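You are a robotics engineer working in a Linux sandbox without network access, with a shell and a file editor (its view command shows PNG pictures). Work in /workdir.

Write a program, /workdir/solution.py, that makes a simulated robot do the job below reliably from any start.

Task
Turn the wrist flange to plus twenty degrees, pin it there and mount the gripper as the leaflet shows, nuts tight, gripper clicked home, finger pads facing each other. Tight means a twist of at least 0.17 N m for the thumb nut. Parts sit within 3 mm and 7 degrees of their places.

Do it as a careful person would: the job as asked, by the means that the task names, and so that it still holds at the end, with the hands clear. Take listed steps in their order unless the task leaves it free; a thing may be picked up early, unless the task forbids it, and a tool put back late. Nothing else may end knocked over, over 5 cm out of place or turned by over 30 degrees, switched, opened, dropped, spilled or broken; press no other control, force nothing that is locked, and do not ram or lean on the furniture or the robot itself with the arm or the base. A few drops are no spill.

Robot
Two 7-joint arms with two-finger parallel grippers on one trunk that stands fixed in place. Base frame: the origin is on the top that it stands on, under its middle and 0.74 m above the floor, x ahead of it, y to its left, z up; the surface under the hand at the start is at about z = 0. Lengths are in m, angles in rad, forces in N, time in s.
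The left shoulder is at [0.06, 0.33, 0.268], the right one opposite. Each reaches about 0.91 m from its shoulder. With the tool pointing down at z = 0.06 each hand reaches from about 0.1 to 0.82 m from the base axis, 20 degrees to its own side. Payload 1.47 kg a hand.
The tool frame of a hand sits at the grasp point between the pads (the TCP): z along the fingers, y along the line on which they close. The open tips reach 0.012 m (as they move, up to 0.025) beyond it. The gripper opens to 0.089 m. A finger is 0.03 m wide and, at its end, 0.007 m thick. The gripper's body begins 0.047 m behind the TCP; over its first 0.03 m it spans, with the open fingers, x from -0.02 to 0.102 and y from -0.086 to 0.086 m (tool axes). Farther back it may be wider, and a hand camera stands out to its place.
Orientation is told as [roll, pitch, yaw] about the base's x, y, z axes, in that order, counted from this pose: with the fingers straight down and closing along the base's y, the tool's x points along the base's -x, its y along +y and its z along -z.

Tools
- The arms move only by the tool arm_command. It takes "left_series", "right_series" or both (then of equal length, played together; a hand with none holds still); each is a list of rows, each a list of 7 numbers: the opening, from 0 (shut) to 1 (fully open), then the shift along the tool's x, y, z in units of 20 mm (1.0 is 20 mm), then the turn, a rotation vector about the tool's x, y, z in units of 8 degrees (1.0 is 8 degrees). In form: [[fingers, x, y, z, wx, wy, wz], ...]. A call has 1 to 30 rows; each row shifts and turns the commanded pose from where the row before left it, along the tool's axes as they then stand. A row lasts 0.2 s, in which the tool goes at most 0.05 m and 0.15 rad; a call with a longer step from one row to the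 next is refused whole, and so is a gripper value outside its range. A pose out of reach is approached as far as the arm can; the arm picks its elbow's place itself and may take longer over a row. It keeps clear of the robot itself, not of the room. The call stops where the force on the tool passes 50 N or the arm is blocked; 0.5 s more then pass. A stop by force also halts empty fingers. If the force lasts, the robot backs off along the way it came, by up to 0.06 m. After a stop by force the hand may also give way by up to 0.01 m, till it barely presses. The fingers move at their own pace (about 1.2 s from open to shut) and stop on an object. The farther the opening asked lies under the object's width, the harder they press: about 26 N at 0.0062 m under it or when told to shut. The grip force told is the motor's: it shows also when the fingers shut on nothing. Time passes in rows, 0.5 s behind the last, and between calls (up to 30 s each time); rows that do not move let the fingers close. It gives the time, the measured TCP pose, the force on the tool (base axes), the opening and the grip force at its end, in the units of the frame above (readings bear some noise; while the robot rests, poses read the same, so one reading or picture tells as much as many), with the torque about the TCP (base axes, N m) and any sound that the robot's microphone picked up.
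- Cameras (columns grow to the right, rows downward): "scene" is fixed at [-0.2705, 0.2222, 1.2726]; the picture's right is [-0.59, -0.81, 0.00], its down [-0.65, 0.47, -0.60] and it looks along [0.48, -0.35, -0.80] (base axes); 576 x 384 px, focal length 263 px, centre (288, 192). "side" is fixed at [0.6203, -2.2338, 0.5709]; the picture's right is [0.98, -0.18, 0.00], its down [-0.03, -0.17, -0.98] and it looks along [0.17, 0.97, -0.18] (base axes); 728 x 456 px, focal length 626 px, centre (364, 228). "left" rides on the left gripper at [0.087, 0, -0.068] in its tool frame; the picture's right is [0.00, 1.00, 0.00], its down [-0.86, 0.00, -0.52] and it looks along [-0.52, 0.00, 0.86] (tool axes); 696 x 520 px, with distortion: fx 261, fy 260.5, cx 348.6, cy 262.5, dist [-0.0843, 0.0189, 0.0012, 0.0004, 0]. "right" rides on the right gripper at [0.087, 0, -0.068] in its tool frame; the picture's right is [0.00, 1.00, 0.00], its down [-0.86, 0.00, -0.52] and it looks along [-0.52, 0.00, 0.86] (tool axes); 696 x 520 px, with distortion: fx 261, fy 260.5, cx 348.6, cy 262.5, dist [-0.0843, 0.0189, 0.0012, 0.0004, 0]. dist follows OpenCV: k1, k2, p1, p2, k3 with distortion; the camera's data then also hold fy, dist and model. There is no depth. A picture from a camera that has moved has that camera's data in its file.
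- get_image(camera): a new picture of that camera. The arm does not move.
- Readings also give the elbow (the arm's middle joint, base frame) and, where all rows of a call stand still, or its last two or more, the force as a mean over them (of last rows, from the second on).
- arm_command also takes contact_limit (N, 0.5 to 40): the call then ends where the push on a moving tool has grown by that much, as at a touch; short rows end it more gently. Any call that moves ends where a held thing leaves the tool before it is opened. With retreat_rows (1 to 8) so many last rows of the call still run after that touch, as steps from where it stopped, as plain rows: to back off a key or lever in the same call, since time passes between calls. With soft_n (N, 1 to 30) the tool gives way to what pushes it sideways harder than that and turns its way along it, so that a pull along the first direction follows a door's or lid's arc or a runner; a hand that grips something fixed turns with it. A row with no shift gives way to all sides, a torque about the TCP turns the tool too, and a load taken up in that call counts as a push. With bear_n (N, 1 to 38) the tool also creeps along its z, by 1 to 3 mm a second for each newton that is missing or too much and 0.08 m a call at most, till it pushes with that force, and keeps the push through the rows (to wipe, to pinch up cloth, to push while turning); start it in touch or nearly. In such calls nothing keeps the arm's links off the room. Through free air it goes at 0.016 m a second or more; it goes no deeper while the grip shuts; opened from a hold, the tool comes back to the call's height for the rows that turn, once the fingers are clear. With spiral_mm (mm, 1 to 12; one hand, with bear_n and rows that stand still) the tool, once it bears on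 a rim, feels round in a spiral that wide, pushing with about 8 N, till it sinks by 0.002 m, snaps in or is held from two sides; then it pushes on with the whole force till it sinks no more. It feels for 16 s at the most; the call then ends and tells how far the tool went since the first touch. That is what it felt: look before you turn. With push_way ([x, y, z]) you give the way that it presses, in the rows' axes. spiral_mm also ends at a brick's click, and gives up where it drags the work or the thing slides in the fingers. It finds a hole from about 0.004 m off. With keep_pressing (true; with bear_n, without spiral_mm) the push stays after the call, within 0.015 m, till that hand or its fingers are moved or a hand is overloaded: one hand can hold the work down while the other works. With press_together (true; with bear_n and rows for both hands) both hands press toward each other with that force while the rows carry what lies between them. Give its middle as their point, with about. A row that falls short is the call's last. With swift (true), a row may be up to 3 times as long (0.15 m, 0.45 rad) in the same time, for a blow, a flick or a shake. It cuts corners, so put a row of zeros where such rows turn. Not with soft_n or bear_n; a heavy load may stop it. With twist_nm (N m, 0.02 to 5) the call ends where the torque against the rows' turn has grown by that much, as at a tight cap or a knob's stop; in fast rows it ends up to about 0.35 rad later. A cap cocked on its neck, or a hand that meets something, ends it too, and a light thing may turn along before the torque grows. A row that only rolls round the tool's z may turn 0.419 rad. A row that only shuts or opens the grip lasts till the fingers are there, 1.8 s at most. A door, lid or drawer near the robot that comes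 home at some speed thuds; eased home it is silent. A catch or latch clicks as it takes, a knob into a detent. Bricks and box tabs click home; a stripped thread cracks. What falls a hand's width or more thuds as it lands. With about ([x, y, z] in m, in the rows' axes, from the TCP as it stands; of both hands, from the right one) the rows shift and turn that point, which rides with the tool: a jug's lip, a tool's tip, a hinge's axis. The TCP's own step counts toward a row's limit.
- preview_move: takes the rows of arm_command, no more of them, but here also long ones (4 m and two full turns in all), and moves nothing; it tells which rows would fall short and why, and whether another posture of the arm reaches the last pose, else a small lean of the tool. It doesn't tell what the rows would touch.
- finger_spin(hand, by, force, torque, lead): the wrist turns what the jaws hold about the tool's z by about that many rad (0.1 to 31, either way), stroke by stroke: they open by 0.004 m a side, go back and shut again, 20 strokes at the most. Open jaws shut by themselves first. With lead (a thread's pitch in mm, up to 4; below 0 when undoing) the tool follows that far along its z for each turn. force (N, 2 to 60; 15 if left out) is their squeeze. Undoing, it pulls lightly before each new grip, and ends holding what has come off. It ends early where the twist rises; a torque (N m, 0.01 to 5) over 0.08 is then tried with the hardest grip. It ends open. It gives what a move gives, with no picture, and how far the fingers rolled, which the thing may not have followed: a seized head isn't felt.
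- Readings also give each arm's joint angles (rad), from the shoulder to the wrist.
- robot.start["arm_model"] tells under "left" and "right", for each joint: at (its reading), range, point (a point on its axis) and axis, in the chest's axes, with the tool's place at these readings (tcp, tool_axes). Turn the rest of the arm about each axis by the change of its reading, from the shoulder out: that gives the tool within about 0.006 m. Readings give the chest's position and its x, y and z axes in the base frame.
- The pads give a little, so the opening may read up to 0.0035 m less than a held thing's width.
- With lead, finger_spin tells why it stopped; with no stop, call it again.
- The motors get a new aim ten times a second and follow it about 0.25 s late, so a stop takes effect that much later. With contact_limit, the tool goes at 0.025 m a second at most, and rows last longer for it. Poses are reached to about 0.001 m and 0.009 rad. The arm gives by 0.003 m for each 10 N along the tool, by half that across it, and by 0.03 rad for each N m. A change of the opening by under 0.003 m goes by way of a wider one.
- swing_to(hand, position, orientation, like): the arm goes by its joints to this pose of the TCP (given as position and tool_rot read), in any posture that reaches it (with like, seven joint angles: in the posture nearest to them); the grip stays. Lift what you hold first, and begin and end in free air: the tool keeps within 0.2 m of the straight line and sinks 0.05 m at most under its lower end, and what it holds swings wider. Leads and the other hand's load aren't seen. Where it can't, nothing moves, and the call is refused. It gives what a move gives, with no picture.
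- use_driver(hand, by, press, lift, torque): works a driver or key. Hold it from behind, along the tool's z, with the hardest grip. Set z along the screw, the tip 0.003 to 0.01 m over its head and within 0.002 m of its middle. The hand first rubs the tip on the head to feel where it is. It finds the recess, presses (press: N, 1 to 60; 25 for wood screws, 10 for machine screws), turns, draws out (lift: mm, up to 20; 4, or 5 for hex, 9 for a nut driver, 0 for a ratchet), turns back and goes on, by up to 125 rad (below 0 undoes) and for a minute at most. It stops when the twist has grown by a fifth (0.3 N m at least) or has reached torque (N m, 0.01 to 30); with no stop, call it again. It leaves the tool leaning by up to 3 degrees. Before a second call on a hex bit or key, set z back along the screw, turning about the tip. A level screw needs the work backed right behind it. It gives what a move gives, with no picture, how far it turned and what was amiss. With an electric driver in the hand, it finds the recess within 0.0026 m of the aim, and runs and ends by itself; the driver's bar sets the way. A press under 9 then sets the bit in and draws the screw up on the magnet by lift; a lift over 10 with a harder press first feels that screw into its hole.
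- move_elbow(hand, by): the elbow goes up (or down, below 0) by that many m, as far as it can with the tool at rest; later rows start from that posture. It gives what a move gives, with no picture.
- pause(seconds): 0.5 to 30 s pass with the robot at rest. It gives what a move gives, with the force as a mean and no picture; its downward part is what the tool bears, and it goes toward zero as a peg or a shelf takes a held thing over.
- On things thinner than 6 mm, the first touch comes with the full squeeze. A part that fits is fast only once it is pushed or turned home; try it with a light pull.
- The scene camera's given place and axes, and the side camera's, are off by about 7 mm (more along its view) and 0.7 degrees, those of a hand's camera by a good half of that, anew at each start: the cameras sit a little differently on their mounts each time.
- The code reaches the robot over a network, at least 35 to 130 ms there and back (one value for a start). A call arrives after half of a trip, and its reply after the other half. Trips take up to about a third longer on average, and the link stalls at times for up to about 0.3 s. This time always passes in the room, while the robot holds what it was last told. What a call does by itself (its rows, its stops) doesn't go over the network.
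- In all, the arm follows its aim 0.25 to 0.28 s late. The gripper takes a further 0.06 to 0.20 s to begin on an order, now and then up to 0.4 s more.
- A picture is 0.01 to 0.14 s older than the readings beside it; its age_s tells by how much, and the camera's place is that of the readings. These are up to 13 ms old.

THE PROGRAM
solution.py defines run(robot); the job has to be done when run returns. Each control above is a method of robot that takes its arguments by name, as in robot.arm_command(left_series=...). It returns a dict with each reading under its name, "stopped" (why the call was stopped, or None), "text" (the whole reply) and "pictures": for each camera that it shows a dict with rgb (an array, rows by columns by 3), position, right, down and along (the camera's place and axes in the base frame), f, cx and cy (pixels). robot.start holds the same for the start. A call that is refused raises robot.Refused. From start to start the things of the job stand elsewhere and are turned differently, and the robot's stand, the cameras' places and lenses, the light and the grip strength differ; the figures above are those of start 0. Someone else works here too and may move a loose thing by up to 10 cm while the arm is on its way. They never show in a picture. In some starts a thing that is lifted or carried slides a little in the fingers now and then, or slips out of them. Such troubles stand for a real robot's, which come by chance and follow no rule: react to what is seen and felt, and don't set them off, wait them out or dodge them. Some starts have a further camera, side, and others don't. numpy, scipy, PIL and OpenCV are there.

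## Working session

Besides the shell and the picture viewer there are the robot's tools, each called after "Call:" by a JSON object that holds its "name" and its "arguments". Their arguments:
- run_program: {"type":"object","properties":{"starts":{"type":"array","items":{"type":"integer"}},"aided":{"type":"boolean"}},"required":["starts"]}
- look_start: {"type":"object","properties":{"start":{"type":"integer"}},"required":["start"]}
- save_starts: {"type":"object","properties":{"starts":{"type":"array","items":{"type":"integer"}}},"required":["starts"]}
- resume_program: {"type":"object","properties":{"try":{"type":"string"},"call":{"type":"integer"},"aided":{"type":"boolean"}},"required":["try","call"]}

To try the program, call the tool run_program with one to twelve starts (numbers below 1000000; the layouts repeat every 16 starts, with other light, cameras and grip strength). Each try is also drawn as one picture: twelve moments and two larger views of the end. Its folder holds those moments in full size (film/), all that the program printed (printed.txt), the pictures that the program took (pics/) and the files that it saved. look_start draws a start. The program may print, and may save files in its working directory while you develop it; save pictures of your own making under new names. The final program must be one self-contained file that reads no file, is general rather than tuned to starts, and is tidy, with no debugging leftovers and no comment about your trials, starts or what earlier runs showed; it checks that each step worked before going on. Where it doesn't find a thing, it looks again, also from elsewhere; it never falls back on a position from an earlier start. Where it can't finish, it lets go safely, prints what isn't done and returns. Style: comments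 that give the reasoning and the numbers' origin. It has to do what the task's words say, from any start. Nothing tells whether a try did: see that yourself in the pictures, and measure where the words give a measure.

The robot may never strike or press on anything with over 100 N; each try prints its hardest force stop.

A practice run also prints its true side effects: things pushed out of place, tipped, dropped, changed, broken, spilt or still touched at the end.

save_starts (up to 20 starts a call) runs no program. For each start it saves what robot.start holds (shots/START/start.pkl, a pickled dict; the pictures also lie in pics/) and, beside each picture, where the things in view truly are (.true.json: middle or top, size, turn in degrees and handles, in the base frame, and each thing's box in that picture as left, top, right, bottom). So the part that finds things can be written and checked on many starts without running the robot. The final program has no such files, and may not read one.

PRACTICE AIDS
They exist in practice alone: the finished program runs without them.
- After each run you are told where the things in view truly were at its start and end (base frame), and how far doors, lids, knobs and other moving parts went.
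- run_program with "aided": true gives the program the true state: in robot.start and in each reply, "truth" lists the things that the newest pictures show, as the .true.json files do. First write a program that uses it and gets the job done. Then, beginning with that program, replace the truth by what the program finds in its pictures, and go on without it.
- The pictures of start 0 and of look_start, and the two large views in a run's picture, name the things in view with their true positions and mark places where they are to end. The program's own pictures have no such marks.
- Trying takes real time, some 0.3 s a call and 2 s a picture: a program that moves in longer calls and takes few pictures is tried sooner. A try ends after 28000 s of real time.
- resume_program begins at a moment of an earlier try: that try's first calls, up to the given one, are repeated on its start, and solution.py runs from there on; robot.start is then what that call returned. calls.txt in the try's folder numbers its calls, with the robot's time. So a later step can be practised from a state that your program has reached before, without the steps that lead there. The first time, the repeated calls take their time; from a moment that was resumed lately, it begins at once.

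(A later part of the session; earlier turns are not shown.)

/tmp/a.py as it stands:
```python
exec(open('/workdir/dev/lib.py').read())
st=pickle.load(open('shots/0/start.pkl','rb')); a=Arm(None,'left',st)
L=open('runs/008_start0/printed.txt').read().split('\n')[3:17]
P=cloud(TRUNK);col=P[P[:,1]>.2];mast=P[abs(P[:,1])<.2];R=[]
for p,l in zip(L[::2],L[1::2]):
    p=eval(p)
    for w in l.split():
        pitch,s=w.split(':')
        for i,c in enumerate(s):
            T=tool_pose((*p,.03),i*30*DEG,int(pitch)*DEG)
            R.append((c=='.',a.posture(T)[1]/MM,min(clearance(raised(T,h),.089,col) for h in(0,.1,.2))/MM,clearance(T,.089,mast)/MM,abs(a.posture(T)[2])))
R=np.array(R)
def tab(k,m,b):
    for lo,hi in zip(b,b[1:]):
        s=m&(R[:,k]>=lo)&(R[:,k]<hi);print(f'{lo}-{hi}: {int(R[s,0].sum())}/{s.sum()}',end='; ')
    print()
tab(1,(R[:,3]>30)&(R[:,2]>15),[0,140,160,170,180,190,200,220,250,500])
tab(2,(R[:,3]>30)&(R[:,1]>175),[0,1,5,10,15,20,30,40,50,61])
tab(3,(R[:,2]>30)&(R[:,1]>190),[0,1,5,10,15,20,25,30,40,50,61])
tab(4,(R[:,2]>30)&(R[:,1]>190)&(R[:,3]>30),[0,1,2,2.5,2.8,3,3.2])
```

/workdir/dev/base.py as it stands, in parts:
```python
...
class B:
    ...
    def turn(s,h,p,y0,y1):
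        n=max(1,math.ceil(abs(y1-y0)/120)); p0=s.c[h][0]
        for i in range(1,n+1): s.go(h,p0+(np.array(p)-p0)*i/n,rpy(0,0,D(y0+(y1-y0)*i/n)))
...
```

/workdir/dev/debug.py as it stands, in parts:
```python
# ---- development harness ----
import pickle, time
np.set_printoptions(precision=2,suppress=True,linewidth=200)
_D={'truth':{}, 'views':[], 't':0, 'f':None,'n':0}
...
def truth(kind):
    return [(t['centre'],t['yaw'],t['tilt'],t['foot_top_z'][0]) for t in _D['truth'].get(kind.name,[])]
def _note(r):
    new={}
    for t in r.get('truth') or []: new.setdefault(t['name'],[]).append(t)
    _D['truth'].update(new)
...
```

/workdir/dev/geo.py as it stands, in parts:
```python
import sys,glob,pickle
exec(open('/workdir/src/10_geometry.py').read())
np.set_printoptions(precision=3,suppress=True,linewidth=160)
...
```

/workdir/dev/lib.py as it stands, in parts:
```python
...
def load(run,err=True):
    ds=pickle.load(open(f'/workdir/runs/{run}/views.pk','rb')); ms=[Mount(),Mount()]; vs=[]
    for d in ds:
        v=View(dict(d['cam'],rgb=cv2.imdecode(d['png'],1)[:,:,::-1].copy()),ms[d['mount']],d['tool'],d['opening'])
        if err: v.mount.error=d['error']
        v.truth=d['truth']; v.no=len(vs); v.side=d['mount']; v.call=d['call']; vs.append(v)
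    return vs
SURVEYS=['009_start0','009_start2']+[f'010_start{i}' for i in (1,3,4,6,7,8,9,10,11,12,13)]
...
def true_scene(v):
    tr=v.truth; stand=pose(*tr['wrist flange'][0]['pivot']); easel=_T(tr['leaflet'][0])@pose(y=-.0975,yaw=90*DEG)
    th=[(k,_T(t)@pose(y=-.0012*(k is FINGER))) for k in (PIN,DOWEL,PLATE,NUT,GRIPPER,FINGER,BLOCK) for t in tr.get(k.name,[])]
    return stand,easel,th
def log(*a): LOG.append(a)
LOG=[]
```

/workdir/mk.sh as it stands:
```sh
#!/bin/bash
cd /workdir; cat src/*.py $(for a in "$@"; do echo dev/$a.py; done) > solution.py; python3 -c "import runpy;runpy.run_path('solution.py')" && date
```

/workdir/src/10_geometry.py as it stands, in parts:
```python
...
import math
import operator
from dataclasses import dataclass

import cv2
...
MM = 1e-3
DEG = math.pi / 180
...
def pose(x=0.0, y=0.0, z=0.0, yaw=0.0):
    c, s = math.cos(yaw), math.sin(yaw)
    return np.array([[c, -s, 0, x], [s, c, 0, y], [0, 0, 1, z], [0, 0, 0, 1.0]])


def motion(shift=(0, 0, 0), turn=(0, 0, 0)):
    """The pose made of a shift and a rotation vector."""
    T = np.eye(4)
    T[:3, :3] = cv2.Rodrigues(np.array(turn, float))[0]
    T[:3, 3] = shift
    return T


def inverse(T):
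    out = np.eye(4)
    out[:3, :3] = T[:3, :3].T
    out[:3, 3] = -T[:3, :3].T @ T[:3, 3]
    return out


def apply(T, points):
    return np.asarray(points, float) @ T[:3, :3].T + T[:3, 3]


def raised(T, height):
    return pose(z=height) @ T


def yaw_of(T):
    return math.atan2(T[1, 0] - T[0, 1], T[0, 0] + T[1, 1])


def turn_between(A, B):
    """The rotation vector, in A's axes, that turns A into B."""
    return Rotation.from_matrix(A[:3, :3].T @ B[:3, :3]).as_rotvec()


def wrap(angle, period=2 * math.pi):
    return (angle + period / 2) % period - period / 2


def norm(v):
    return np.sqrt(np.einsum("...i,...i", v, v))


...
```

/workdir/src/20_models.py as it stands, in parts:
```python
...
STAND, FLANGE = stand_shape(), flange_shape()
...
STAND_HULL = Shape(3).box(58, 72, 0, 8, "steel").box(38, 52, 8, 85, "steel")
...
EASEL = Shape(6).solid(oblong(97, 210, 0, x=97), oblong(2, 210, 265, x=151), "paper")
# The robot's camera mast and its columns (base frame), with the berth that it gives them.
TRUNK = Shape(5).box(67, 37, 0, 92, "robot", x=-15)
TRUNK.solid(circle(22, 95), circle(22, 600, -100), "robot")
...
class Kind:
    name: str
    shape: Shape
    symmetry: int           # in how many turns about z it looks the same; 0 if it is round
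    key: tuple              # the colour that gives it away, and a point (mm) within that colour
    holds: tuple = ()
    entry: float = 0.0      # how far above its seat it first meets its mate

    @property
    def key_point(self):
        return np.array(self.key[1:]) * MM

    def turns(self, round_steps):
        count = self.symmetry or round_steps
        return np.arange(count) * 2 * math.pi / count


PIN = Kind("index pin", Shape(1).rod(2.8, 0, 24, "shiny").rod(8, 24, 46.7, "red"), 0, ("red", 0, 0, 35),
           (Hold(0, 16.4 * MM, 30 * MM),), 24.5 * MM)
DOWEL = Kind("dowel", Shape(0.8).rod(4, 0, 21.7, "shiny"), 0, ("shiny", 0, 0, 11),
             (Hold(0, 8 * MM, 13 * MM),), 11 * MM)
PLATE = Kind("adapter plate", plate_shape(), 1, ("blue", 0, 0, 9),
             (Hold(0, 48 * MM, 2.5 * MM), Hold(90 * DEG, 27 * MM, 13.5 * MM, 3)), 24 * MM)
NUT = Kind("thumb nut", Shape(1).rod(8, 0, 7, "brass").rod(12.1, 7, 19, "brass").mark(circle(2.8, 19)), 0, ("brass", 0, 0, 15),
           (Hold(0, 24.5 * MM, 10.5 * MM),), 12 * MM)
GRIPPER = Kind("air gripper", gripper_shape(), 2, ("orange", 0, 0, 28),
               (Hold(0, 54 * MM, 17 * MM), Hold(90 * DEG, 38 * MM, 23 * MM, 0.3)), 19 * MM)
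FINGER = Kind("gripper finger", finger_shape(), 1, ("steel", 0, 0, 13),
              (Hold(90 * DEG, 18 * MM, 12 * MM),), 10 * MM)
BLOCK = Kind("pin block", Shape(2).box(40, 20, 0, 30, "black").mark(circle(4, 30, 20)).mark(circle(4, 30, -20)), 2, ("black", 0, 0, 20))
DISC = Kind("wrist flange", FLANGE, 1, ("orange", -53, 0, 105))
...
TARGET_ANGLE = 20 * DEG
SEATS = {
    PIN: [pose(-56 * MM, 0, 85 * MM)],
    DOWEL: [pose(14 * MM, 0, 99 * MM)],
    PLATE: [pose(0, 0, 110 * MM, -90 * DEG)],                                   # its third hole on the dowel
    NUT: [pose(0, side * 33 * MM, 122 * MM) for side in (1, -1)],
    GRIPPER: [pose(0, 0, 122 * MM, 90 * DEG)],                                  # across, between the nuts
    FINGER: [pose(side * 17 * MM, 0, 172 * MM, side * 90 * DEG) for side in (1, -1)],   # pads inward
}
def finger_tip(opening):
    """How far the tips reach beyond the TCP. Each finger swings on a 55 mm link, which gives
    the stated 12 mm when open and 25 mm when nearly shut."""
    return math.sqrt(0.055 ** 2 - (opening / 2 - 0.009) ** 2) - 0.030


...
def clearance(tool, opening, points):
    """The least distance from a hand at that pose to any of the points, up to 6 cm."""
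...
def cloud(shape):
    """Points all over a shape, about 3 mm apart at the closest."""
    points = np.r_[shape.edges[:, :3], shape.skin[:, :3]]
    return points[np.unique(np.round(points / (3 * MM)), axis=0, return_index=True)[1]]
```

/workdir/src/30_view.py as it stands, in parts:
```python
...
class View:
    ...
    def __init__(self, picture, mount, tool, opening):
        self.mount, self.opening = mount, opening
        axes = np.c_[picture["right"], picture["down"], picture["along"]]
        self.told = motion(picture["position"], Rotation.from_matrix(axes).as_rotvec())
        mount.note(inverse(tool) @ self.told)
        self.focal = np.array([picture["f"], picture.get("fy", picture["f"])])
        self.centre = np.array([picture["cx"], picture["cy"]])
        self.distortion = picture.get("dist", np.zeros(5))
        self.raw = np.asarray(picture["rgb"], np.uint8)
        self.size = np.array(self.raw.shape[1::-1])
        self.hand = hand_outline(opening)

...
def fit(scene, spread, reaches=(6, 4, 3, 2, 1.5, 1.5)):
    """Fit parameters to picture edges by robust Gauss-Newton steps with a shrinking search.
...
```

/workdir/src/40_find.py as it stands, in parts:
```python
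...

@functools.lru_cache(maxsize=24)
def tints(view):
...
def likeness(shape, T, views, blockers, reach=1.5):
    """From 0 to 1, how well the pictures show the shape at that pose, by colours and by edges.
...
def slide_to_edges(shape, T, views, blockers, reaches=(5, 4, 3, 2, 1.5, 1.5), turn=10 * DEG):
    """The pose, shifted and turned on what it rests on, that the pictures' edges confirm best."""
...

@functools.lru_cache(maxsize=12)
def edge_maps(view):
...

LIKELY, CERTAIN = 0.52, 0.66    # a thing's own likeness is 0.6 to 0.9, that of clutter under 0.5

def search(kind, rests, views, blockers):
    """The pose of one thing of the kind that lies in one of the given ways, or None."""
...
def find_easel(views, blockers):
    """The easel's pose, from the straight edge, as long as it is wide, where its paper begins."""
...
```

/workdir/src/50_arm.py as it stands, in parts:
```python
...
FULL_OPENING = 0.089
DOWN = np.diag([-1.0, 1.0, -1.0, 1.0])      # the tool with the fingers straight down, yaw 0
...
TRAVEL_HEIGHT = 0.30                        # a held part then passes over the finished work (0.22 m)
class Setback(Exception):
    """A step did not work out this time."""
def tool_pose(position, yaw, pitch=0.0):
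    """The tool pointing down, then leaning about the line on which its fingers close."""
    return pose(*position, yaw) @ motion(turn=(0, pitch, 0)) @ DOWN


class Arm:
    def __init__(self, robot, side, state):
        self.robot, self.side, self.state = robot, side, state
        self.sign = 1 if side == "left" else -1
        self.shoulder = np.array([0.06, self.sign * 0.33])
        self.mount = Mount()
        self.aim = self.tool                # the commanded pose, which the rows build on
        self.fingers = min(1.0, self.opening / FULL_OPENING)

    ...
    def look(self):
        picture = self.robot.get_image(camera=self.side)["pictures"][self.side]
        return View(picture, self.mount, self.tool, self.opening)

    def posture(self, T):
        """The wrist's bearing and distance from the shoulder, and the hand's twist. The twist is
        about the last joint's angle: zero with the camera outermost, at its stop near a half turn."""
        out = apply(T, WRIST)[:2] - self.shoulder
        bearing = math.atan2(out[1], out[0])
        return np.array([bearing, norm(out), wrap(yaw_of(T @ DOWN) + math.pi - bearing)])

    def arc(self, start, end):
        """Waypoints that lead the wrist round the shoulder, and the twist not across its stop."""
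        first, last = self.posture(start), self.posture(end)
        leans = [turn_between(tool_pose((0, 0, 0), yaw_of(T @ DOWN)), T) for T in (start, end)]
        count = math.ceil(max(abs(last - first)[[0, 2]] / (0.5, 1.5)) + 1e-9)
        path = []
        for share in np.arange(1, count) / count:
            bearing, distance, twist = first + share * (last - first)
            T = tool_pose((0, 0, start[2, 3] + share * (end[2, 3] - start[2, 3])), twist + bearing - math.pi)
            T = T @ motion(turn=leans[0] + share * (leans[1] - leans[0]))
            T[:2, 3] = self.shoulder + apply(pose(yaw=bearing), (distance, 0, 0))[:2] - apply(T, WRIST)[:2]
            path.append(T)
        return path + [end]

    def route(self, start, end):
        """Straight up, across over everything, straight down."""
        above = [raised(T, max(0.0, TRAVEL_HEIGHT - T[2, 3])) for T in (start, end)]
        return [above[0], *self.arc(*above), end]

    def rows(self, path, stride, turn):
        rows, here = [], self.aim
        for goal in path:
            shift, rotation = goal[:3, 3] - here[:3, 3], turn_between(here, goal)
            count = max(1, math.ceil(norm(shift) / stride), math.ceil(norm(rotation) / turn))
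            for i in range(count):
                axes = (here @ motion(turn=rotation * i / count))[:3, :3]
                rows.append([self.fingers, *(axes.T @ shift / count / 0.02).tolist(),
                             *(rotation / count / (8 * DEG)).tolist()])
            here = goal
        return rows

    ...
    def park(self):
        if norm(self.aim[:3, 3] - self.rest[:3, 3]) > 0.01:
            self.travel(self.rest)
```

```bash
cd /workdir; python3 - <<'EOF'
import pickle
d=pickle.load(open('/workdir/shots/5/start.pkl','rb')); print(d['arm_model']['right']['axis'],d.keys())
p='src/30_view.py'; s=open(p).read()
s=s.replace('''np.array([picture["cx"], picture["cy"]])''','''np.array([picture["cx"], picture["cy"]]) - 0.5      # counted from pixel middles''')
s=s.replace('''@functools.lru_cache(maxsize=12)''','''@functools.lru_cache(maxsize=14)''')
open(p,'w').write(s)
p='src/40_find.py'; s=open(p).read()
s=s.replace('''@functools.lru_cache(maxsize=12)''','''@functools.lru_cache(maxsize=24)''')
open(p,'w').write(s)

p='src/50_arm.py'; s=open(p).read()
a=s.index('    def rows(self'); b=s.index('    @property\n    def rest')
s=s[:a]+'''    def steps(self, path, stride, turn):
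        """The path from the present aim on, cut into steps of at most that length and angle."""
        poses = [self.aim]
        for goal in path:
            here = poses[-1]
            shift, rotation = goal[:3, 3] - here[:3, 3], turn_between(here, goal)
            count = max(1, math.ceil(norm(shift) / stride), math.ceil(norm(rotation) / turn))
            poses += [motion(shift * share) @ here @ motion(turn=rotation * share)
                      for share in np.arange(1, count + 1) / count]
        return poses

    def series(self, poses):
        rows = [[self.fingers, *((inverse(A) @ B)[:3, 3] / 0.02).tolist(), *(turn_between(A, B) / (8 * DEG)).tolist()]
                for A, B in itertools.pairwise(poses)]
        return {f"{self.side}_series": rows}

    def reaches(self, path):
        try:
            reply = self.robot.preview_move(**self.series(self.steps(path, 4.0, 4.0)))
        except self.robot.Refused:
            log("preview refused")
            return False
        if "fall short" in reply["text"]: log("preview", reply["text"])
        return "fall short" not in reply["text"]

    def call(self, control, **arguments):
        self.state = control(**arguments)
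        self.heard += re.findall(r"heard: (.*)", self.state["text"])
        return self.state

    def follow(self, path, stride=0.04, turn=0.14, **options):
        """Run through the waypoints. False if the arm was stopped or fell short."""
        poses = self.steps(path, stride, turn)
        for begin in range(0, len(poses) - 1, 30):
            piece = poses[begin:begin + 31]
            reply = self.call(self.robot.arm_command, **self.series(piece), **options)
            if reply["stopped"] or "out of reach" in reply["text"]:
                # After a touch the aim stays on the path, as far along as the tool got.
                tool = self.tool
                got = min(self.steps(piece, stride / 20, turn / 20), key=lambda T: separation(T, tool))
                self.aim = got if separation(got, tool) < 4 * MM else tool
                return False
            self.aim = piece[-1]
        return True

    def move(self, path, **options):
        if not self.follow(path, **options):
            raise Setback(f"the {self.side} arm was stopped on its way")

    def travel(self, target):
        self.move(self.route(self.aim, target))

    def approach(self, target):
        """Go to a pose close by, making good on the way what the arm is off its aim."""
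        self.aim = self.aim @ motion(0.7 * (inverse(self.aim) @ self.tool)[:3, 3], 0.7 * turn_between(self.aim, self.tool))
        self.move([target], stride=0.01)
        log("approach", (self.tool - target)[:3, 3] / MM, turn_between(target, self.tool) / DEG)

    def push(self, depth, force, stride=1.5 * MM):
        """Go down (or up, below zero) by that much at most. True if that force was met on the way."""
        return not self.follow([raised(self.aim, -depth)], stride=stride, contact_limit=force)

    def feel_in(self, force):
        """Let the robot feel for the hole under the held part, and push it in."""
        down = (-self.aim[2, :3]).tolist()
        self.call(self.robot.arm_command, **self.series([self.aim] * 4), bear_n=force, spiral_mm=4, push_way=down)
        self.aim = motion((self.tool - self.aim)[:3, 3]) @ self.aim

    def relax(self):
        """Take the strain out of the arm, which gives 0.3 mm a newton along the tool, half that across."""
        if norm(self.force) > 4:
            self.follow([self.aim @ motion(self.force @ self.aim[:3, :3] * (0.15, 0.15, 0.3) * MM * 0.8)])

    def set_opening(self, width):
        self.fingers = float(np.clip(width / FULL_OPENING, 0, 1))
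        self.follow([self.aim])

    def unwind(self):
        """Turn the hand away from its stop, where its pose does not tell which way it is wound."""
        model = self.robot.start["arm_model"][self.side]
        wound = self.state[f"{self.side}_joint angles"][-1] * np.sign(model["axis"][-1][2])
        above = raised(self.aim, max(0.0, TRAVEL_HEIGHT - self.aim[2, 3]))
        self.move([above, above @ motion(turn=(0, 0, 0.2 * wound))])

'''+s[b:]
s=s.replace('''        self.aim = self.tool                # the''','''        self.heard = []
        self.load = None                    # the plan by which it holds a part
        self.aim = self.tool                # the''')
s=s.replace("first, last = self.posture(start), self.posture(end)","before, after = self.posture(start), self.posture(end)").replace("abs(last - first)","abs(after - before)").replace("first + share * (last - first)","before + share * (after - before)")
open(p,'w').write(s)

p='src/10_geometry.py'; s=open(p).read()
s=s.replace('import operator\n','import operator\nimport re\n')
s=s.replace('''def wrap(''','''def separation(A, B):
    """How far two poses are apart, a turn counting by what it moves a point 10 cm away."""
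    return norm(A[:3, 3] - B[:3, 3]) + 0.1 * norm((A - B)[:3, :3].ravel()) / math.sqrt(2)


def wrap(''',1)
open(p,'w').write(s)

p='src/20_models.py'; s=open(p).read()
s=s.replace('110 * MM, -90','109.2 * MM, -90').replace('122 * MM','121.2 * MM').replace('172 * MM','171.2 * MM')
open(p,'w').write(s)
EOF
cat > src/60_job.py <<'EOF'


# --------------------------------------------------------------------------------------------
# What is where
# --------------------------------------------------------------------------------------------

UPRIGHT = np.eye(4)
STOCK = {PLATE: 1, GRIPPER: 1, BLOCK: 1, PIN: 1, NUT: 2, FINGER: 2, DOWEL: 1}    # the plainest first


@dataclass(eq=False)
class Thing:
    kind: Kind
    pose: np.ndarray
    seat: np.ndarray = None     # where it sits on the flange, once it does


class Bench:
    """The two arms, and what their cameras have found out about the table."""

    def __init__(self, robot):
        self.arms = [Arm(robot, side, robot.start) for side in ("left", "right")]
        self.stand = self.easel = None
        self.stand_for = {}     # each arm's own measure of the stand; they differ by under 1 mm
        self.angle = 0.0
        self.things = []
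        self.surveys = 0

    def use(self, arm):
        """One arm works at a time, with the other out of the way."""
        for other in self.arms:
            if other is not arm:
                other.park()
        self.arms.sort(key=lambda other: other is not arm)
        return arm

    def flange(self, arm=None):
        return self.stand_for.get(arm, self.stand) @ pose(yaw=self.angle)

    def loose(self, kind=None):
        return [t for t in self.things if t.seat is None and kind in (None, t.kind)]

    def missing(self):
        return [kind for kind, count in STOCK.items() for _ in range(count - sum(t.kind is kind for t in self.things))]

    def blockers(self, but=None):
        placed = [(TRUNK, UPRIGHT), (EASEL, self.easel)]
        if self.stand is not None:
            placed += [(STAND, self.stand), (FLANGE, self.flange())]
        return [(shape, T) for shape, T in placed if T is not None] + [
            (t.kind.shape, t.pose) for t in self.things if t is not but]

    def obstacles(self, but=None):
        return np.concatenate([apply(T, cloud(STAND_HULL if shape is STAND else shape))
                               for shape, T in self.blockers(but)])

    def survey(self, arm):
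        """Pictures from above that cover the arm's half of the table; each time from new places."""
        self.use(arm).fingers = 1.0
        detour = apply(pose(yaw=2.4 * self.surveys), (0.03 * (self.surveys > 1), 0, 0))
        self.surveys += 1
        views = []
        for x, y, yaw in ((0.33, 0.42, 180), (0.34, 0.22, 180), (0.34, 0.05, 160), (0.19, 0.13, 95)):
            if arm.follow(arm.route(arm.aim, tool_pose(detour + (x, arm.sign * y, TRAVEL_HEIGHT), arm.sign * yaw * DEG))):
                views.append(arm.look())
        return views

    def find_stand(self, views):
        flange = search(DISC, [UPRIGHT], views, self.blockers())
        if flange is None:
            raise Setback("the wrist flange was not found")
        self.angle = max(np.arange(-45, 46, 2.5) * DEG,
                         key=lambda a: likeness(STAND, flange @ pose(yaw=-a), views, [(FLANGE, flange)], 3) or 0)
        self.stand = flange @ pose(yaw=-self.angle)

    def calibrate(self, arm, views):
        """Fit the camera's true place on the hand together with the stand's pose. Close pictures
        from all round fix the camera's offset, and the given distant ones fix its angles."""
        bearing = arm.posture(self.stand @ DOWN)[0]
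        for twist, back, height in ((-120, 20, 180), (-60, 50, 170), (0, 0, 190), (60, 50, 170), (120, 20, 180)):
            T = tool_pose((*self.stand[:2, 3], height * MM), bearing + math.pi + twist * DEG) @ pose(-back * MM)
            arm.move(arm.route(arm.aim, T) if twist == -120 else arm.arc(arm.aim, T))
            views.append(arm.look())

        def scene(x):
            arm.mount.error = motion(x[:3], x[3:6])
            stand = self.stand @ pose(x[6], x[7], 0, x[8])
            flange = stand @ pose(yaw=self.angle + x[9])
            return [term for view in views
                    for term in ((view, STAND, stand, [(FLANGE, flange)]), (view, FLANGE, flange, []))]

        spread = [4 * MM, 4 * MM, 6 * MM] + [0.4 * DEG] * 3 + [5 * MM, 5 * MM, 3 * DEG, 3 * DEG]
        x, support = fit(scene, spread, (16, 16, 12, 12, 9, 6, 4, 3, 2, 1.5, 1.5))
        log("calib", arm.side, x[:3] / MM, x[3:6] / DEG, (self.stand @ pose(x[6], x[7]))[:2, 3] / MM, (yaw_of(self.stand) + x[8]) / DEG, (self.angle + x[9]) / DEG, support)
        if support < 0.6:       # a true fit confirms about 0.8 of the edges
            arm.mount.error = np.eye(4)
            raise Setback(f"the {arm.side} camera could not be calibrated on the stand")
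        self.stand = self.stand_for[arm] = self.stand @ pose(x[6], x[7], 0, x[8])
        self.angle += x[9]

    def get_bearings(self):
        """Find the stand, calibrate both cameras on it, then find the easel and the parts."""
        self.stand, views = None, []
        for arm in list(self.arms):
            own = self.survey(arm)
            if self.stand is None:
                self.find_stand(own)
            self.calibrate(arm, own)
            views += own
        self.easel = find_easel(views, self.blockers())
        self.take_stock(views)

    def confirm(self, thing, views):
        """Refine a loose thing's pose from new pictures; forget it if they show that it is gone."""
        shape, blockers = thing.kind.shape, self.blockers(thing)
        if likeness(shape, thing.pose, views, blockers) is None:
            return True
        T = slide_to_edges(shape, thing.pose, views, blockers, turn=thing.kind.yaw_spread(thing.pose))
        score = likeness(shape, T, views, blockers) or 0
        log("confirm", thing.kind.name, (T - thing.pose)[:2, 3] / MM, wrap(yaw_of(T @ inverse(thing.pose))) / DEG, score, "true", off(thing.kind, T))
        if score < PLAUSIBLE:
            self.things.remove(thing)
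            return False
        thing.pose = T
        return True

    def take_stock(self, views):
        for kind in self.missing():
            T = self.dowel_in_block(views) if kind is DOWEL else None
            if T is None:
                T = search(kind, [UPRIGHT], views, self.blockers())
            if T is not None:
                self.things.append(Thing(kind, T))
                log("found", kind.name, T[:3, 3] / MM, "true", off(kind, T))

    def dowel_in_block(self, views):
        """The dowel comes standing 8 mm deep in one of the block's two holes."""
        best = (LIKELY, None)
        for block, x in itertools.product(self.loose(BLOCK), (20 * MM, -20 * MM)):
            T = block.pose @ pose(x, 0, 22 * MM)
            close = sorted(views, key=lambda view: norm((view.camera - T)[:3, 3]))[:8]
            T = slide_to_edges(DOWEL.shape, T, close, self.blockers(), (2, 1.5))
            log("  dowel?", likeness(DOWEL.shape, T, close, self.blockers()) or 0)
            best = max(best, (likeness(DOWEL.shape, T, close, self.blockers()) or 0, T), key=first)
        return best[1]

    def look_again(self):
        """Survey the table anew for what is missing."""
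        views = []
        for arm in list(self.arms):
            if self.missing():
                views += self.survey(arm)
                for thing in self.loose():
                    self.confirm(thing, views)
                self.take_stock(views)


# --------------------------------------------------------------------------------------------
# Choosing a grip
# --------------------------------------------------------------------------------------------

FINGER_GAP = 6 * MM         # between an open pad and the part
MIN_CLEARANCE = 1 * MM


@dataclass(eq=False)
class Plan:
    thing: Thing
    arm: Arm
    hold: Hold
    grip: np.ndarray        # the tool's pose in the part's axes
    end: np.ndarray         # the part's pose at the end
    seat: np.ndarray        # that place on the flange; None if it is on the table

    @property
    def opening(self):
        return self.hold.width + 2 * FINGER_GAP


def grips(kind):
    """All grips of an upright part, as (hold, the tool's pose in the part's axes, lean)."""
    for hold in kind.holds:
        for yaw in kind.turns(24) if kind.symmetry == 0 else (0, math.pi):
            for lean in np.array([0, 15, -15, 30, -30, 45, -45, 60, -60]) * DEG:
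                # A leaning pad touches the floor with a corner, so the part is held near that.
                touch = 0.0 if lean == 0 else -math.copysign(8 * MM, lean)
                height = hold.floor + 7 * MM * abs(math.sin(lean))
                yield hold, (tool_pose((0, 0, height), hold.yaw + yaw, lean)
                             @ motion((-touch, 0, -finger_tip(hold.width)))), abs(lean)


def strain(arm, tool, opening, points):
    """How awkward a pose of the hand is; infinite if it is out of the question."""
    _, distance, twist = arm.posture(tool)
    if not 0.17 < distance < 0.66 or abs(twist) > 2.9:
        return math.inf
    room = clearance(tool, opening, points)
    if room < MIN_CLEARANCE:
        return math.inf
    return (8 * MM / room + distance + 40 * max(0, 0.2 - distance) + 10 * max(0, distance - 0.5)
            + 0.1 * abs(twist) + 3 * max(0, abs(twist) - 2.4))


def plans(bench, thing, arm, ends):
    """Yields (cost, plan) for each grip that suits the thing and one of the (pose, seat) ends."""
    points, known = bench.obstacles(thing), {}
    for hold, grip, lean in grips(thing.kind):
        opening = hold.width + 2 * FINGER_GAP
        cost = hold.cost + 3 * lean + strain(arm, thing.pose @ grip, opening, points)
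        options = []
        for end, seat in ends if cost < math.inf else ():
            key = (np.round(end @ grip, 4) + 0.0).tobytes()     # a round part's grips share these
            if key not in known:
                known[key] = strain(arm, end @ grip, opening, points)
            options.append((cost + known[key], Plan(thing, arm, hold, grip, end, seat)))
        yield from (option for option in sorted(options, key=first)[:1] if option[0] < math.inf)


def first_in_reach(bench, options):
    """The cheapest plan that the robot's own preview confirms, or None."""
    for cost, plan in sorted(options, key=first)[:16]:
        arm, pick, place = bench.use(plan.arm), plan.thing.pose @ plan.grip, plan.end @ plan.grip
        log("plan", plan.thing.kind.name, len(options), arm.side, cost, "twist", arm.posture(pick)[2], arm.posture(place)[2], "lean", math.acos(-pick[2, 2] * .999999) / DEG, math.acos(-place[2, 2] * .999999) / DEG, "hold", plan.hold.width / MM)
        if arm.reaches(arm.route(arm.aim, pick) + arm.route(pick, place)):
            return plan
    return None


def free_spots(bench, arm, thing):
    """The roomiest places on the table that are comfortable for the arm."""
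    spots = np.array([apply(pose(*arm.shoulder, 0, bearing * DEG), (distance, 0, 0))
                      for bearing in range(-40, 41, 5) for distance in (0.26, 0.30, 0.34)])
    room = np.array([norm(bench.obstacles(thing)[:, :2] - spot[:2]).min() for spot in spots])
    return spots[np.argsort(-np.minimum(room, 0.1) + 0.1 * abs(spots[:, 1]) + (abs(spots[:, 1]) > 0.45))[:2]]


# --------------------------------------------------------------------------------------------
# The job
# --------------------------------------------------------------------------------------------

class Job:
    def __init__(self, robot):
        self.robot, self.bench = robot, Bench(robot)

    def turn_flange(self):
        """Pinch the orange tab and lead it round, until the pictures show the angle asked for."""
        bench = self.bench

        def on_tab(arm, angle, yaw):
            return bench.stand_for[arm] @ pose(yaw=angle) @ tool_pose((-62 * MM, 0, 99 * MM + finger_tip(18 * MM)), yaw)

        points = bench.obstacles()
        arm, yaw = min(itertools.product(bench.arms, (0, math.pi)),
                       key=lambda o: strain(o[0], raised(on_tab(o[0], TARGET_ANGLE / 2, o[1]), 0.03), 0.03, points))
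        bench.use(arm).fingers = 32 * MM / FULL_OPENING
        arm.travel(raised(on_tab(arm, bench.angle, yaw), 0.03))
        arm.approach(raised(on_tab(arm, bench.angle, yaw), 0.015))
        arm.move([on_tab(arm, bench.angle, yaw)], contact_limit=8)
        arm.set_opening(14 * MM)
        arm.move([on_tab(arm, a, yaw) for a in np.linspace(bench.angle, TARGET_ANGLE, 11)[1:-1]], contact_limit=15)
        arm.approach(on_tab(arm, TARGET_ANGLE, yaw))
        arm.set_opening(32 * MM)
        arm.move([raised(arm.aim, 0.06)])
        arm.set_opening(FULL_OPENING)
        bench.angle = TARGET_ANGLE
        self.read_angle(arm, [arm.look()])
        if abs(bench.angle - TARGET_ANGLE) > 1.2 * DEG:     # the pin's play in its two holes
            raise Setback(f"the flange stands at {bench.angle / DEG:.1f} degrees")

    def read_angle(self, arm, views):
        bench = self.bench
        parts = [(t.kind.shape, t.pose) for t in bench.things]
        x, support = fit(lambda x: [(v, FLANGE, bench.flange(arm) @ pose(x[1], x[2], 0, x[0]), parts) for v in views],
                         [3 * DEG, 0.3 * MM, 0.3 * MM])
        bench.angle += x[0]
        log("angle", bench.angle / DEG, x[1:] / MM, support, "true", truth_angle())

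    def choose(self, kind):
        """A plan that brings a loose part to a free seat, or else first to a handier place."""
        bench = self.bench
        seats = [seat for seat in SEATS[kind] if not any(t.seat is seat for t in bench.things)]
        if not bench.loose(kind):
            raise Setback(f"the {kind.name} was not found")

        def on_flange(arm, _):
            return [(bench.flange(arm) @ seat @ pose(yaw=turn), seat) for seat in seats for turn in kind.turns(24)]

        def on_table(arm, thing):
            return [(pose(*spot, yaw * DEG), None) for spot in free_spots(bench, arm, thing) for yaw in range(0, 360, 30)]

        for ends in (on_flange, on_table):
            plan = first_in_reach(bench, [option for thing in bench.loose(kind) for arm in bench.arms
                                          for option in plans(bench, thing, arm, ends(arm, thing))])
            if plan:
                return plan
        raise Setback(f"no grip of the {kind.name} is in reach")

    def headroom(self, plan, T):
        """How far the hand has to rise to be clear of the part at that pose."""
        tips = apply(T @ plan.grip, [(x, 0, finger_tip(plan.opening)) for x in (-0.015, 0.015)])
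        return apply(T, plan.thing.kind.shape.corners)[:, 2].max() - tips[:, 2].min()

    def pick(self, plan):
        bench, arm, thing = self.bench, plan.arm, plan.thing
        arm.fingers = 1.0
        arm.travel(raised(thing.pose @ plan.grip, 0.12))
        views = [arm.look()]
        nearby = [t for t in bench.loose() if norm((t.pose - thing.pose)[:2, 3]) < 0.16]
        if not all([bench.confirm(t, views) for t in nearby]):
            raise Setback(f"things have moved round the {thing.kind.name}")
        headroom = self.headroom(plan, thing.pose)
        arm.fingers = plan.opening / FULL_OPENING
        arm.move([raised(thing.pose @ plan.grip, headroom + 0.02)], stride=0.015)
        views.append(arm.look())
        if not bench.confirm(thing, views):
            raise Setback(f"the {thing.kind.name} has moved")
        arm.approach(raised(thing.pose @ plan.grip, headroom + 5 * MM))
        arm.move([thing.pose @ plan.grip], contact_limit=6)
        arm.set_opening(0)
        log("gripped", arm.opening / MM, plan.hold.width / MM, arm.state[f"{arm.side}_gripper_force"], arm.force)
        if not -4.5 * MM < arm.opening - plan.hold.width < 2 * MM:      # the pads give by 3.5 mm
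            raise Setback(f"the fingers did not close on the {thing.kind.name}")
        # The pads centre the part between them; along them it stays where the arm met it.
        miss = (inverse(thing.pose @ plan.grip) @ arm.tool)[:3, 3]
        plan.grip = plan.grip @ motion(miss * (1, 0, 1))
        arm.load = plan
        self.in_hand(plan)
        arm.move([raised(arm.aim, 0.015)], stride=0.005)

    def in_hand(self, plan):
        arm, kind = plan.arm, plan.thing.kind
        view = arm.look()
        x, support = fit(lambda x: [(view, kind.shape, view.tool @ motion((x[0], x[1], 0), (0, 0, x[2])) @ inverse(plan.grip), [])], [3 * MM, 0.3 * MM, 1 * DEG])
        log("in hand", kind.name, x[:2] / MM, x[2] / DEG, support, arm.opening / MM, "true", off(kind, view.tool @ inverse(plan.grip), view.tool))

    def release(self, plan):
        arm, thing = plan.arm, plan.thing
        arm.relax()
        thing.pose = arm.tool @ inverse(plan.grip)
        arm.set_opening(plan.opening)
        arm.load = None
        arm.move([raised(arm.aim, self.headroom(plan, thing.pose) + 0.02)], stride=0.01)

    def set_down(self, plan):
        arm = plan.arm
        arm.travel(raised(plan.end @ plan.grip, 0.03))
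        arm.push(0.04, 3)
        self.release(plan)
        plan.thing.pose = plan.end

    def insert(self, plan):
        arm, kind, end = plan.arm, plan.thing.kind, plan.end @ plan.grip
        arm.travel(raised(end, kind.entry + 0.03))
        self.in_hand(plan)
        arm.approach(raised(end, kind.entry + 0.014))
        arm.approach(raised(end, kind.entry + 0.006))
        arm.heard.clear()

        def gap():
            return arm.tool[2, 3] - end[2, 3] - (6 * MM if kind is NUT else 0)

        def note(what):
            log(what, kind.name, (arm.tool - end)[:3, 3] / MM, arm.force, arm.heard, "true", off(kind, plan.end), "held", off(kind, arm.tool @ inverse(plan.grip), arm.tool))

        arm.push(gap() + 6 * MM, 6)
        note("push6")
        if 1.5 * MM < gap() < kind.entry - 3 * MM:
            arm.push(gap() + 6 * MM, 12)
            note("push12")
        if gap() > 1.5 * MM:
            arm.feel_in(12)
            note("felt")
        if kind in (GRIPPER, FINGER):
            for force in (12, 20, 30):
                if arm.heard[-1:] != ["snap"]:
                    arm.relax()
                    arm.push(12 * MM, force, 1 * MM)
                    note(f"press{force}")
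            arm.relax()
            fast = arm.push(-3 * MM, 4, 0.4 * MM)
            note(f"pull {fast}")
            arm.push(12 * MM, 8 if fast else 25, 1 * MM)
            note("press again")
        elif kind is not NUT:
            arm.push(6 * MM, 10, 1 * MM)
            note("press10")
        self.release(plan)
        plan.thing.pose, plan.thing.seat = plan.end, plan.seat

    def inspect(self, arm, thing):
        """How far above its seat a part sits, from two pictures from different sides."""
        bench, shape = self.bench, thing.kind.shape
        above = (*thing.pose[:2, 3], max(apply(T, s.corners)[:, 2].max() for s, T in bench.blockers()[3:]) + 0.045)
        bearing, _, twist = arm.posture(tool_pose(above, yaw_of(arm.aim @ DOWN)))
        arm.fingers, views = 1.0, []
        arm.move([raised(arm.aim, max(0.0, above[2] - arm.aim[2, 3]))])
        for turned in (np.clip(twist, -2.4, 2.4), twist - math.copysign(2.0, twist)):
            arm.move(arm.arc(arm.aim, tool_pose(above, bearing + math.pi + turned)), stride=0.01)
            views.append(arm.look())
        self.read_angle(arm, views)
        blockers = bench.blockers(thing)
        x, support = fit(lambda x: [(v, shape, pose(*x[:3]) @ thing.pose @ pose(yaw=x[3]), blockers) for v in views],
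                         [1 * MM, 1 * MM, 5 * MM, thing.kind.yaw_spread(thing.pose) / 4], (9, 6, 4, 3, 2, 1.5, 1.5))
        T = pose(*x[:3]) @ thing.pose @ pose(yaw=x[3])
        log("inspect", thing.kind.name, x[:3] / MM, x[3] / DEG, support, likeness(shape, T, views, blockers), "true", off(thing.kind, thing.pose))
        return x[2]

    def tighten(self, thing):
        bench = self.bench

        def over(arm, height):
            place = apply(bench.flange(arm) @ thing.seat, (0, 0, height + finger_tip(24 * MM)))
            return tool_pose(place, arm.posture(tool_pose(place, 0))[0] + math.pi)

        arm = bench.arms[0]
        arm.fingers = 34 * MM / FULL_OPENING
        arm.move([raised(arm.aim, 0.02), *arm.arc(raised(arm.aim, 0.02), over(arm, 0.045))])
        arm.approach(over(arm, 0.032))
        for _ in range(8):
            yaw = yaw_of(arm.aim @ DOWN)
            arm.approach(tool_pose(over(arm, 13.5 * MM)[:3, 3], yaw))
            reply = arm.call(self.robot.finger_spin, hand=arm.side, by=4 * math.pi, lead=1.0, torque=0.25)
            arm.aim = arm.tool
            log("spin", (arm.tool - over(arm, 0))[:3, 3] / MM, arm.posture(arm.tool)[2], arm.opening / MM, "true", off(NUT, thing.pose))
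            if reply["stopped"]:
                break
        arm.move([raised(arm.aim, 0.03)], stride=0.01)
        arm.unwind()

    def mount(self, kind):
        if self.bench.missing():
            self.bench.look_again()
        plan = self.choose(kind)
        self.pick(plan)
        if plan.seat is None:
            self.set_down(plan)
            raise Setback(f"the {kind.name} had to be set down for another grip")
        self.insert(plan)
        if kind is NUT:
            self.tighten(plan.thing)
        self.inspect(plan.arm, plan.thing)

    def attempt(self, step, *arguments):
        for tries_left in reversed(range(4)):
            try:
                return step(*arguments)
            except (Setback, self.robot.Refused) as setback:
                log("SETBACK", setback)
                arm = self.bench.arms[0]
                if arm.load:
                    arm.look()
                    log("HELD", arm.opening, truth(arm.load.thing.kind))
                    self.bench.things.remove(arm.load.thing)
                    arm.load = None
                arm.set_opening(arm.opening + 0.012)
                arm.follow([raised(arm.aim, max(0.0, TRAVEL_HEIGHT - arm.aim[2, 3]))])
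                if not tries_left:
                    raise

    def work(self):
        for arm in self.bench.arms:
            arm.unwind()
        self.attempt(self.bench.get_bearings)
        self.attempt(self.turn_flange)
        for kind, seats in SEATS.items():
            for _ in seats:
                self.attempt(self.mount, kind)
        for arm in self.bench.arms:
            arm.park()
EOF
python3 - <<'EOF'
p='/workdir/src/20_models.py'; s=open(p).read()
s=s.replace('''    def turns(self, round_steps):''','''    def yaw_spread(self, T):
        """How far a fit may turn it about the vertical; a round thing on its end shows no turn."""
        return 10 * DEG if self.symmetry or abs(T[2, 2]) < 0.999 else 1e-5

    def turns(self, round_steps):''')
open(p,'w').write(s)
p='/workdir/src/40_find.py'; s=open(p).read()
s=s.replace("LIKELY, CERTAIN = 0.52, 0.66 ","PLAUSIBLE, LIKELY, CERTAIN = 0.5, 0.52, 0.68 ")
open(p,'w').write(s)
p='/workdir/dev/debug.py'; s=open(p).read()
s=s.replace('''def _note(r):''','''def truth_angle(): return [t['now'] for t in _D['truth'].get('wrist flange',[])]
def off(kind,T,axes=None):
    ts=_D['truth'].get(kind.name,[])
    if not ts: return None
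    c=kind.shape.corners; c=apply(T,(c.min(0)+c.max(0))/2); t=min(ts,key=lambda t:norm(t['centre']-c)); d=t['centre']-c
    if axes is not None: d=d@axes[:3,:3]
    return '%s y%.0f t%s'%(np.round(d/MM,1),wrap(t['yaw']-yaw_of(T)/DEG,360/kind.symmetry) if kind.symmetry else 0,t['tilt'])
def _note(r):''')
s=s.replace("import pickle, time","import pickle, time\ncv2.setNumThreads(1)")
open(p,'w').write(s)
EOF
echo 'def off(*a): return None' >> dev/lib.py
cat > /tmp/c.py <<'EOF'
exec(open('/workdir/dev/lib.py').read())
cv2.setNumThreads(1)
class R: pass
for run in SURVEYS[int(sys.argv[1])::int(sys.argv[2])]:
    vs=load(run,False)[:20]; stand,easel,th=true_scene(vs[19]); t0=time.time(); LOG.clear()
    r=R(); r.start=pickle.load(open('/workdir/shots/0/start.pkl','rb')); b=Bench(r); it=iter(vs[2:])
    for i,a in enumerate(b.arms):
        a.mount=vs[i].mount; a.follow=lambda *x,**k:True; a.look=lambda:next(it)
    b.get_bearings()
    out=[]
    for t in b.things:
        e=min((norm((t.pose-U)[:2,3])/MM, wrap(yaw_of(t.pose)-yaw_of(U),2*math.pi/k.symmetry)/DEG if k.symmetry else 0) for k,U in th if k is t.kind); out.append('%.1f/%.0f'%e)
    print(run[9:],'%.0fs'%(time.time()-t0),len(b.missing()),' '.join(out),'| dowel',[round(l[1],2) for l in LOG if 'dowel?' in l[0]],'| finger',[(round(l[2],2),*l[3][:2].round().tolist()) if l[2]<.68 else round(l[2],2) for l in LOG if 'cand' in l[0] and 'finger' in l[1]],[round(l[-1],2) for l in LOG if l[0]=='calib'],flush=True)
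EOF
export OMP_NUM_THREADS=1; python3 /tmp/c.py 0 2 & python3 /tmp/c.py 1 2; wait
```

```text
[[0.0, 0.0, 1.0], [-0.475, 0.88, 0.0], [0.1031, 0.0557, 0.9931], [-0.6287, 0.7773, 0.0217], [0.7594, 0.6198, -0.1978], [-0.6323, 0.7748, 0.0], [0.0, 0.0, -1.0]] dict_keys(['stopped', 'text', 'time', 'left_position', 'left_tool_rot', 'left_force', 'left_ft_torque', 'left_gripper_width', 'left_gripper_force', 'left_joint angles', 'left_elbow', 'right_position', 'right_tool_rot', 'right_force', 'right_ft_torque', 'right_gripper_width', 'right_gripper_force', 'right_joint angles', 'right_elbow', 'chest position', 'chest axes', 'pictures', 'arm_model'])
0 21s 0 1.3/0 0.8/0 2.1/-0 0.8/0 0.4/0 0.2/0 0.8/0 0.7/3 0.6/0 | dowel [0.29, 0.76] | finger [0.73, 0.72] [0.78, 0.81]
2 26s 0 0.6/0 1.0/1 0.6/0 0.5/0 0.8/0 1.5/0 1.0/1 1.6/5 0.8/0 | dowel [0.39, 0.77] | finger [(0.66, 200.0, -158.0), 0.69, (0.66, 200.0, -158.0), (0.48, 374.0, -597.0), (0.59, -18.0, -39.0), (0.57, -2.0, 41.0)] [0.81, 0.72]
1 23s 0 1.5/0 0.6/0 0.8/-0 1.4/0 0.8/0 0.7/0 0.1/0 0.4/-1 0.1/0 | dowel [0.28, 0.8] | finger [0.8, 0.73] [0.78, 0.82]
3 20s 0 0.4/0 1.0/0 1.0/-0 1.0/0 1.3/0 0.7/0 0.2/1 0.5/-1 0.1/0 | dowel [0.34, 0.77] | finger [0.8, 0.78] [0.83, 0.82]
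6 22s 0 0.0/-0 0.9/1 1.1/0 0.9/0 0.9/0 0.4/0 0.9/1 0.8/-1 0.7/0 | dowel [0.23, 0.78] | finger [0.77, 0.69] [0.79, 0.76]
4 25s 0 0.8/0 0.7/1 0.8/-1 0.4/0 0.5/0 0.4/0 0.4/-0 0.9/-1 0.8/0 | dowel [0.35, 0.85] | finger [0.78, 0.8] [0.8, 0.82]
7 22s 0 1.0/0 1.0/0 0.4/-0 0.4/0 0.7/0 0.8/0 0.7/0 0.8/-0 0.6/0 | dowel [0.24, 0.8] | finger [0.74, 0.76] [0.81, 0.82]
8 25s 0 0.7/-0 1.2/-1 1.1/-0 0.8/0 0.4/0 0.6/0 0.9/2 1.2/2 0.2/0 | dowel [0.31, 0.77] | finger [0.72, 0.69] [0.75, 0.77]
9 22s 0 0.3/-0 0.6/0 0.7/-0 0.3/0 0.2/0 0.2/0 0.7/0 1.2/2 0.4/0 | dowel [0.26, 0.81] | finger [0.75, 0.7] [0.81, 0.81]
10 22s 0 0.3/-0 1.2/-0 1.0/-0 1.3/0 0.6/0 0.1/0 1.3/1 0.5/-1 0.5/0 | dowel [0.29, 0.8] | finger [0.71, 0.73] [0.78, 0.79]
11 21s 0 2.2/-1 0.3/0 1.7/-0 1.6/0 0.7/0 1.1/0 1.4/-1 0.5/1 0.5/0 | dowel [0.3, 0.81] | finger [0.73, 0.76] [0.74, 0.8]
12 25s 0 0.4/-0 1.0/1 0.5/-0 0.2/0 0.7/0 0.9/0 1.6/0 0.6/-1 0.7/0 | dowel [0.27, 0.75] | finger [0.75, 0.73] [0.78, 0.81]
13 20s 0 1.5/0 0.5/-1 0.8/-0 0.8/0 0.7/0 0.1/0 0.5/0 0.3/2 0.4/0 | dowel [0.29, 0.82] | finger [0.74, 0.71] [0.84, 0.79]
```

```bash
cd /workdir; sed -i 's/^TRUNK = Shape(5).box(67, 37, 0, 92, "robot", x=-15)/TRUNK = Shape(5).box(67, 37, 0, 92, "robot", x=-15).rod(45, 0, 40, "robot")/' src/20_models.py; ./mk.sh debug
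```

```text
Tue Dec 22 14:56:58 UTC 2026
```

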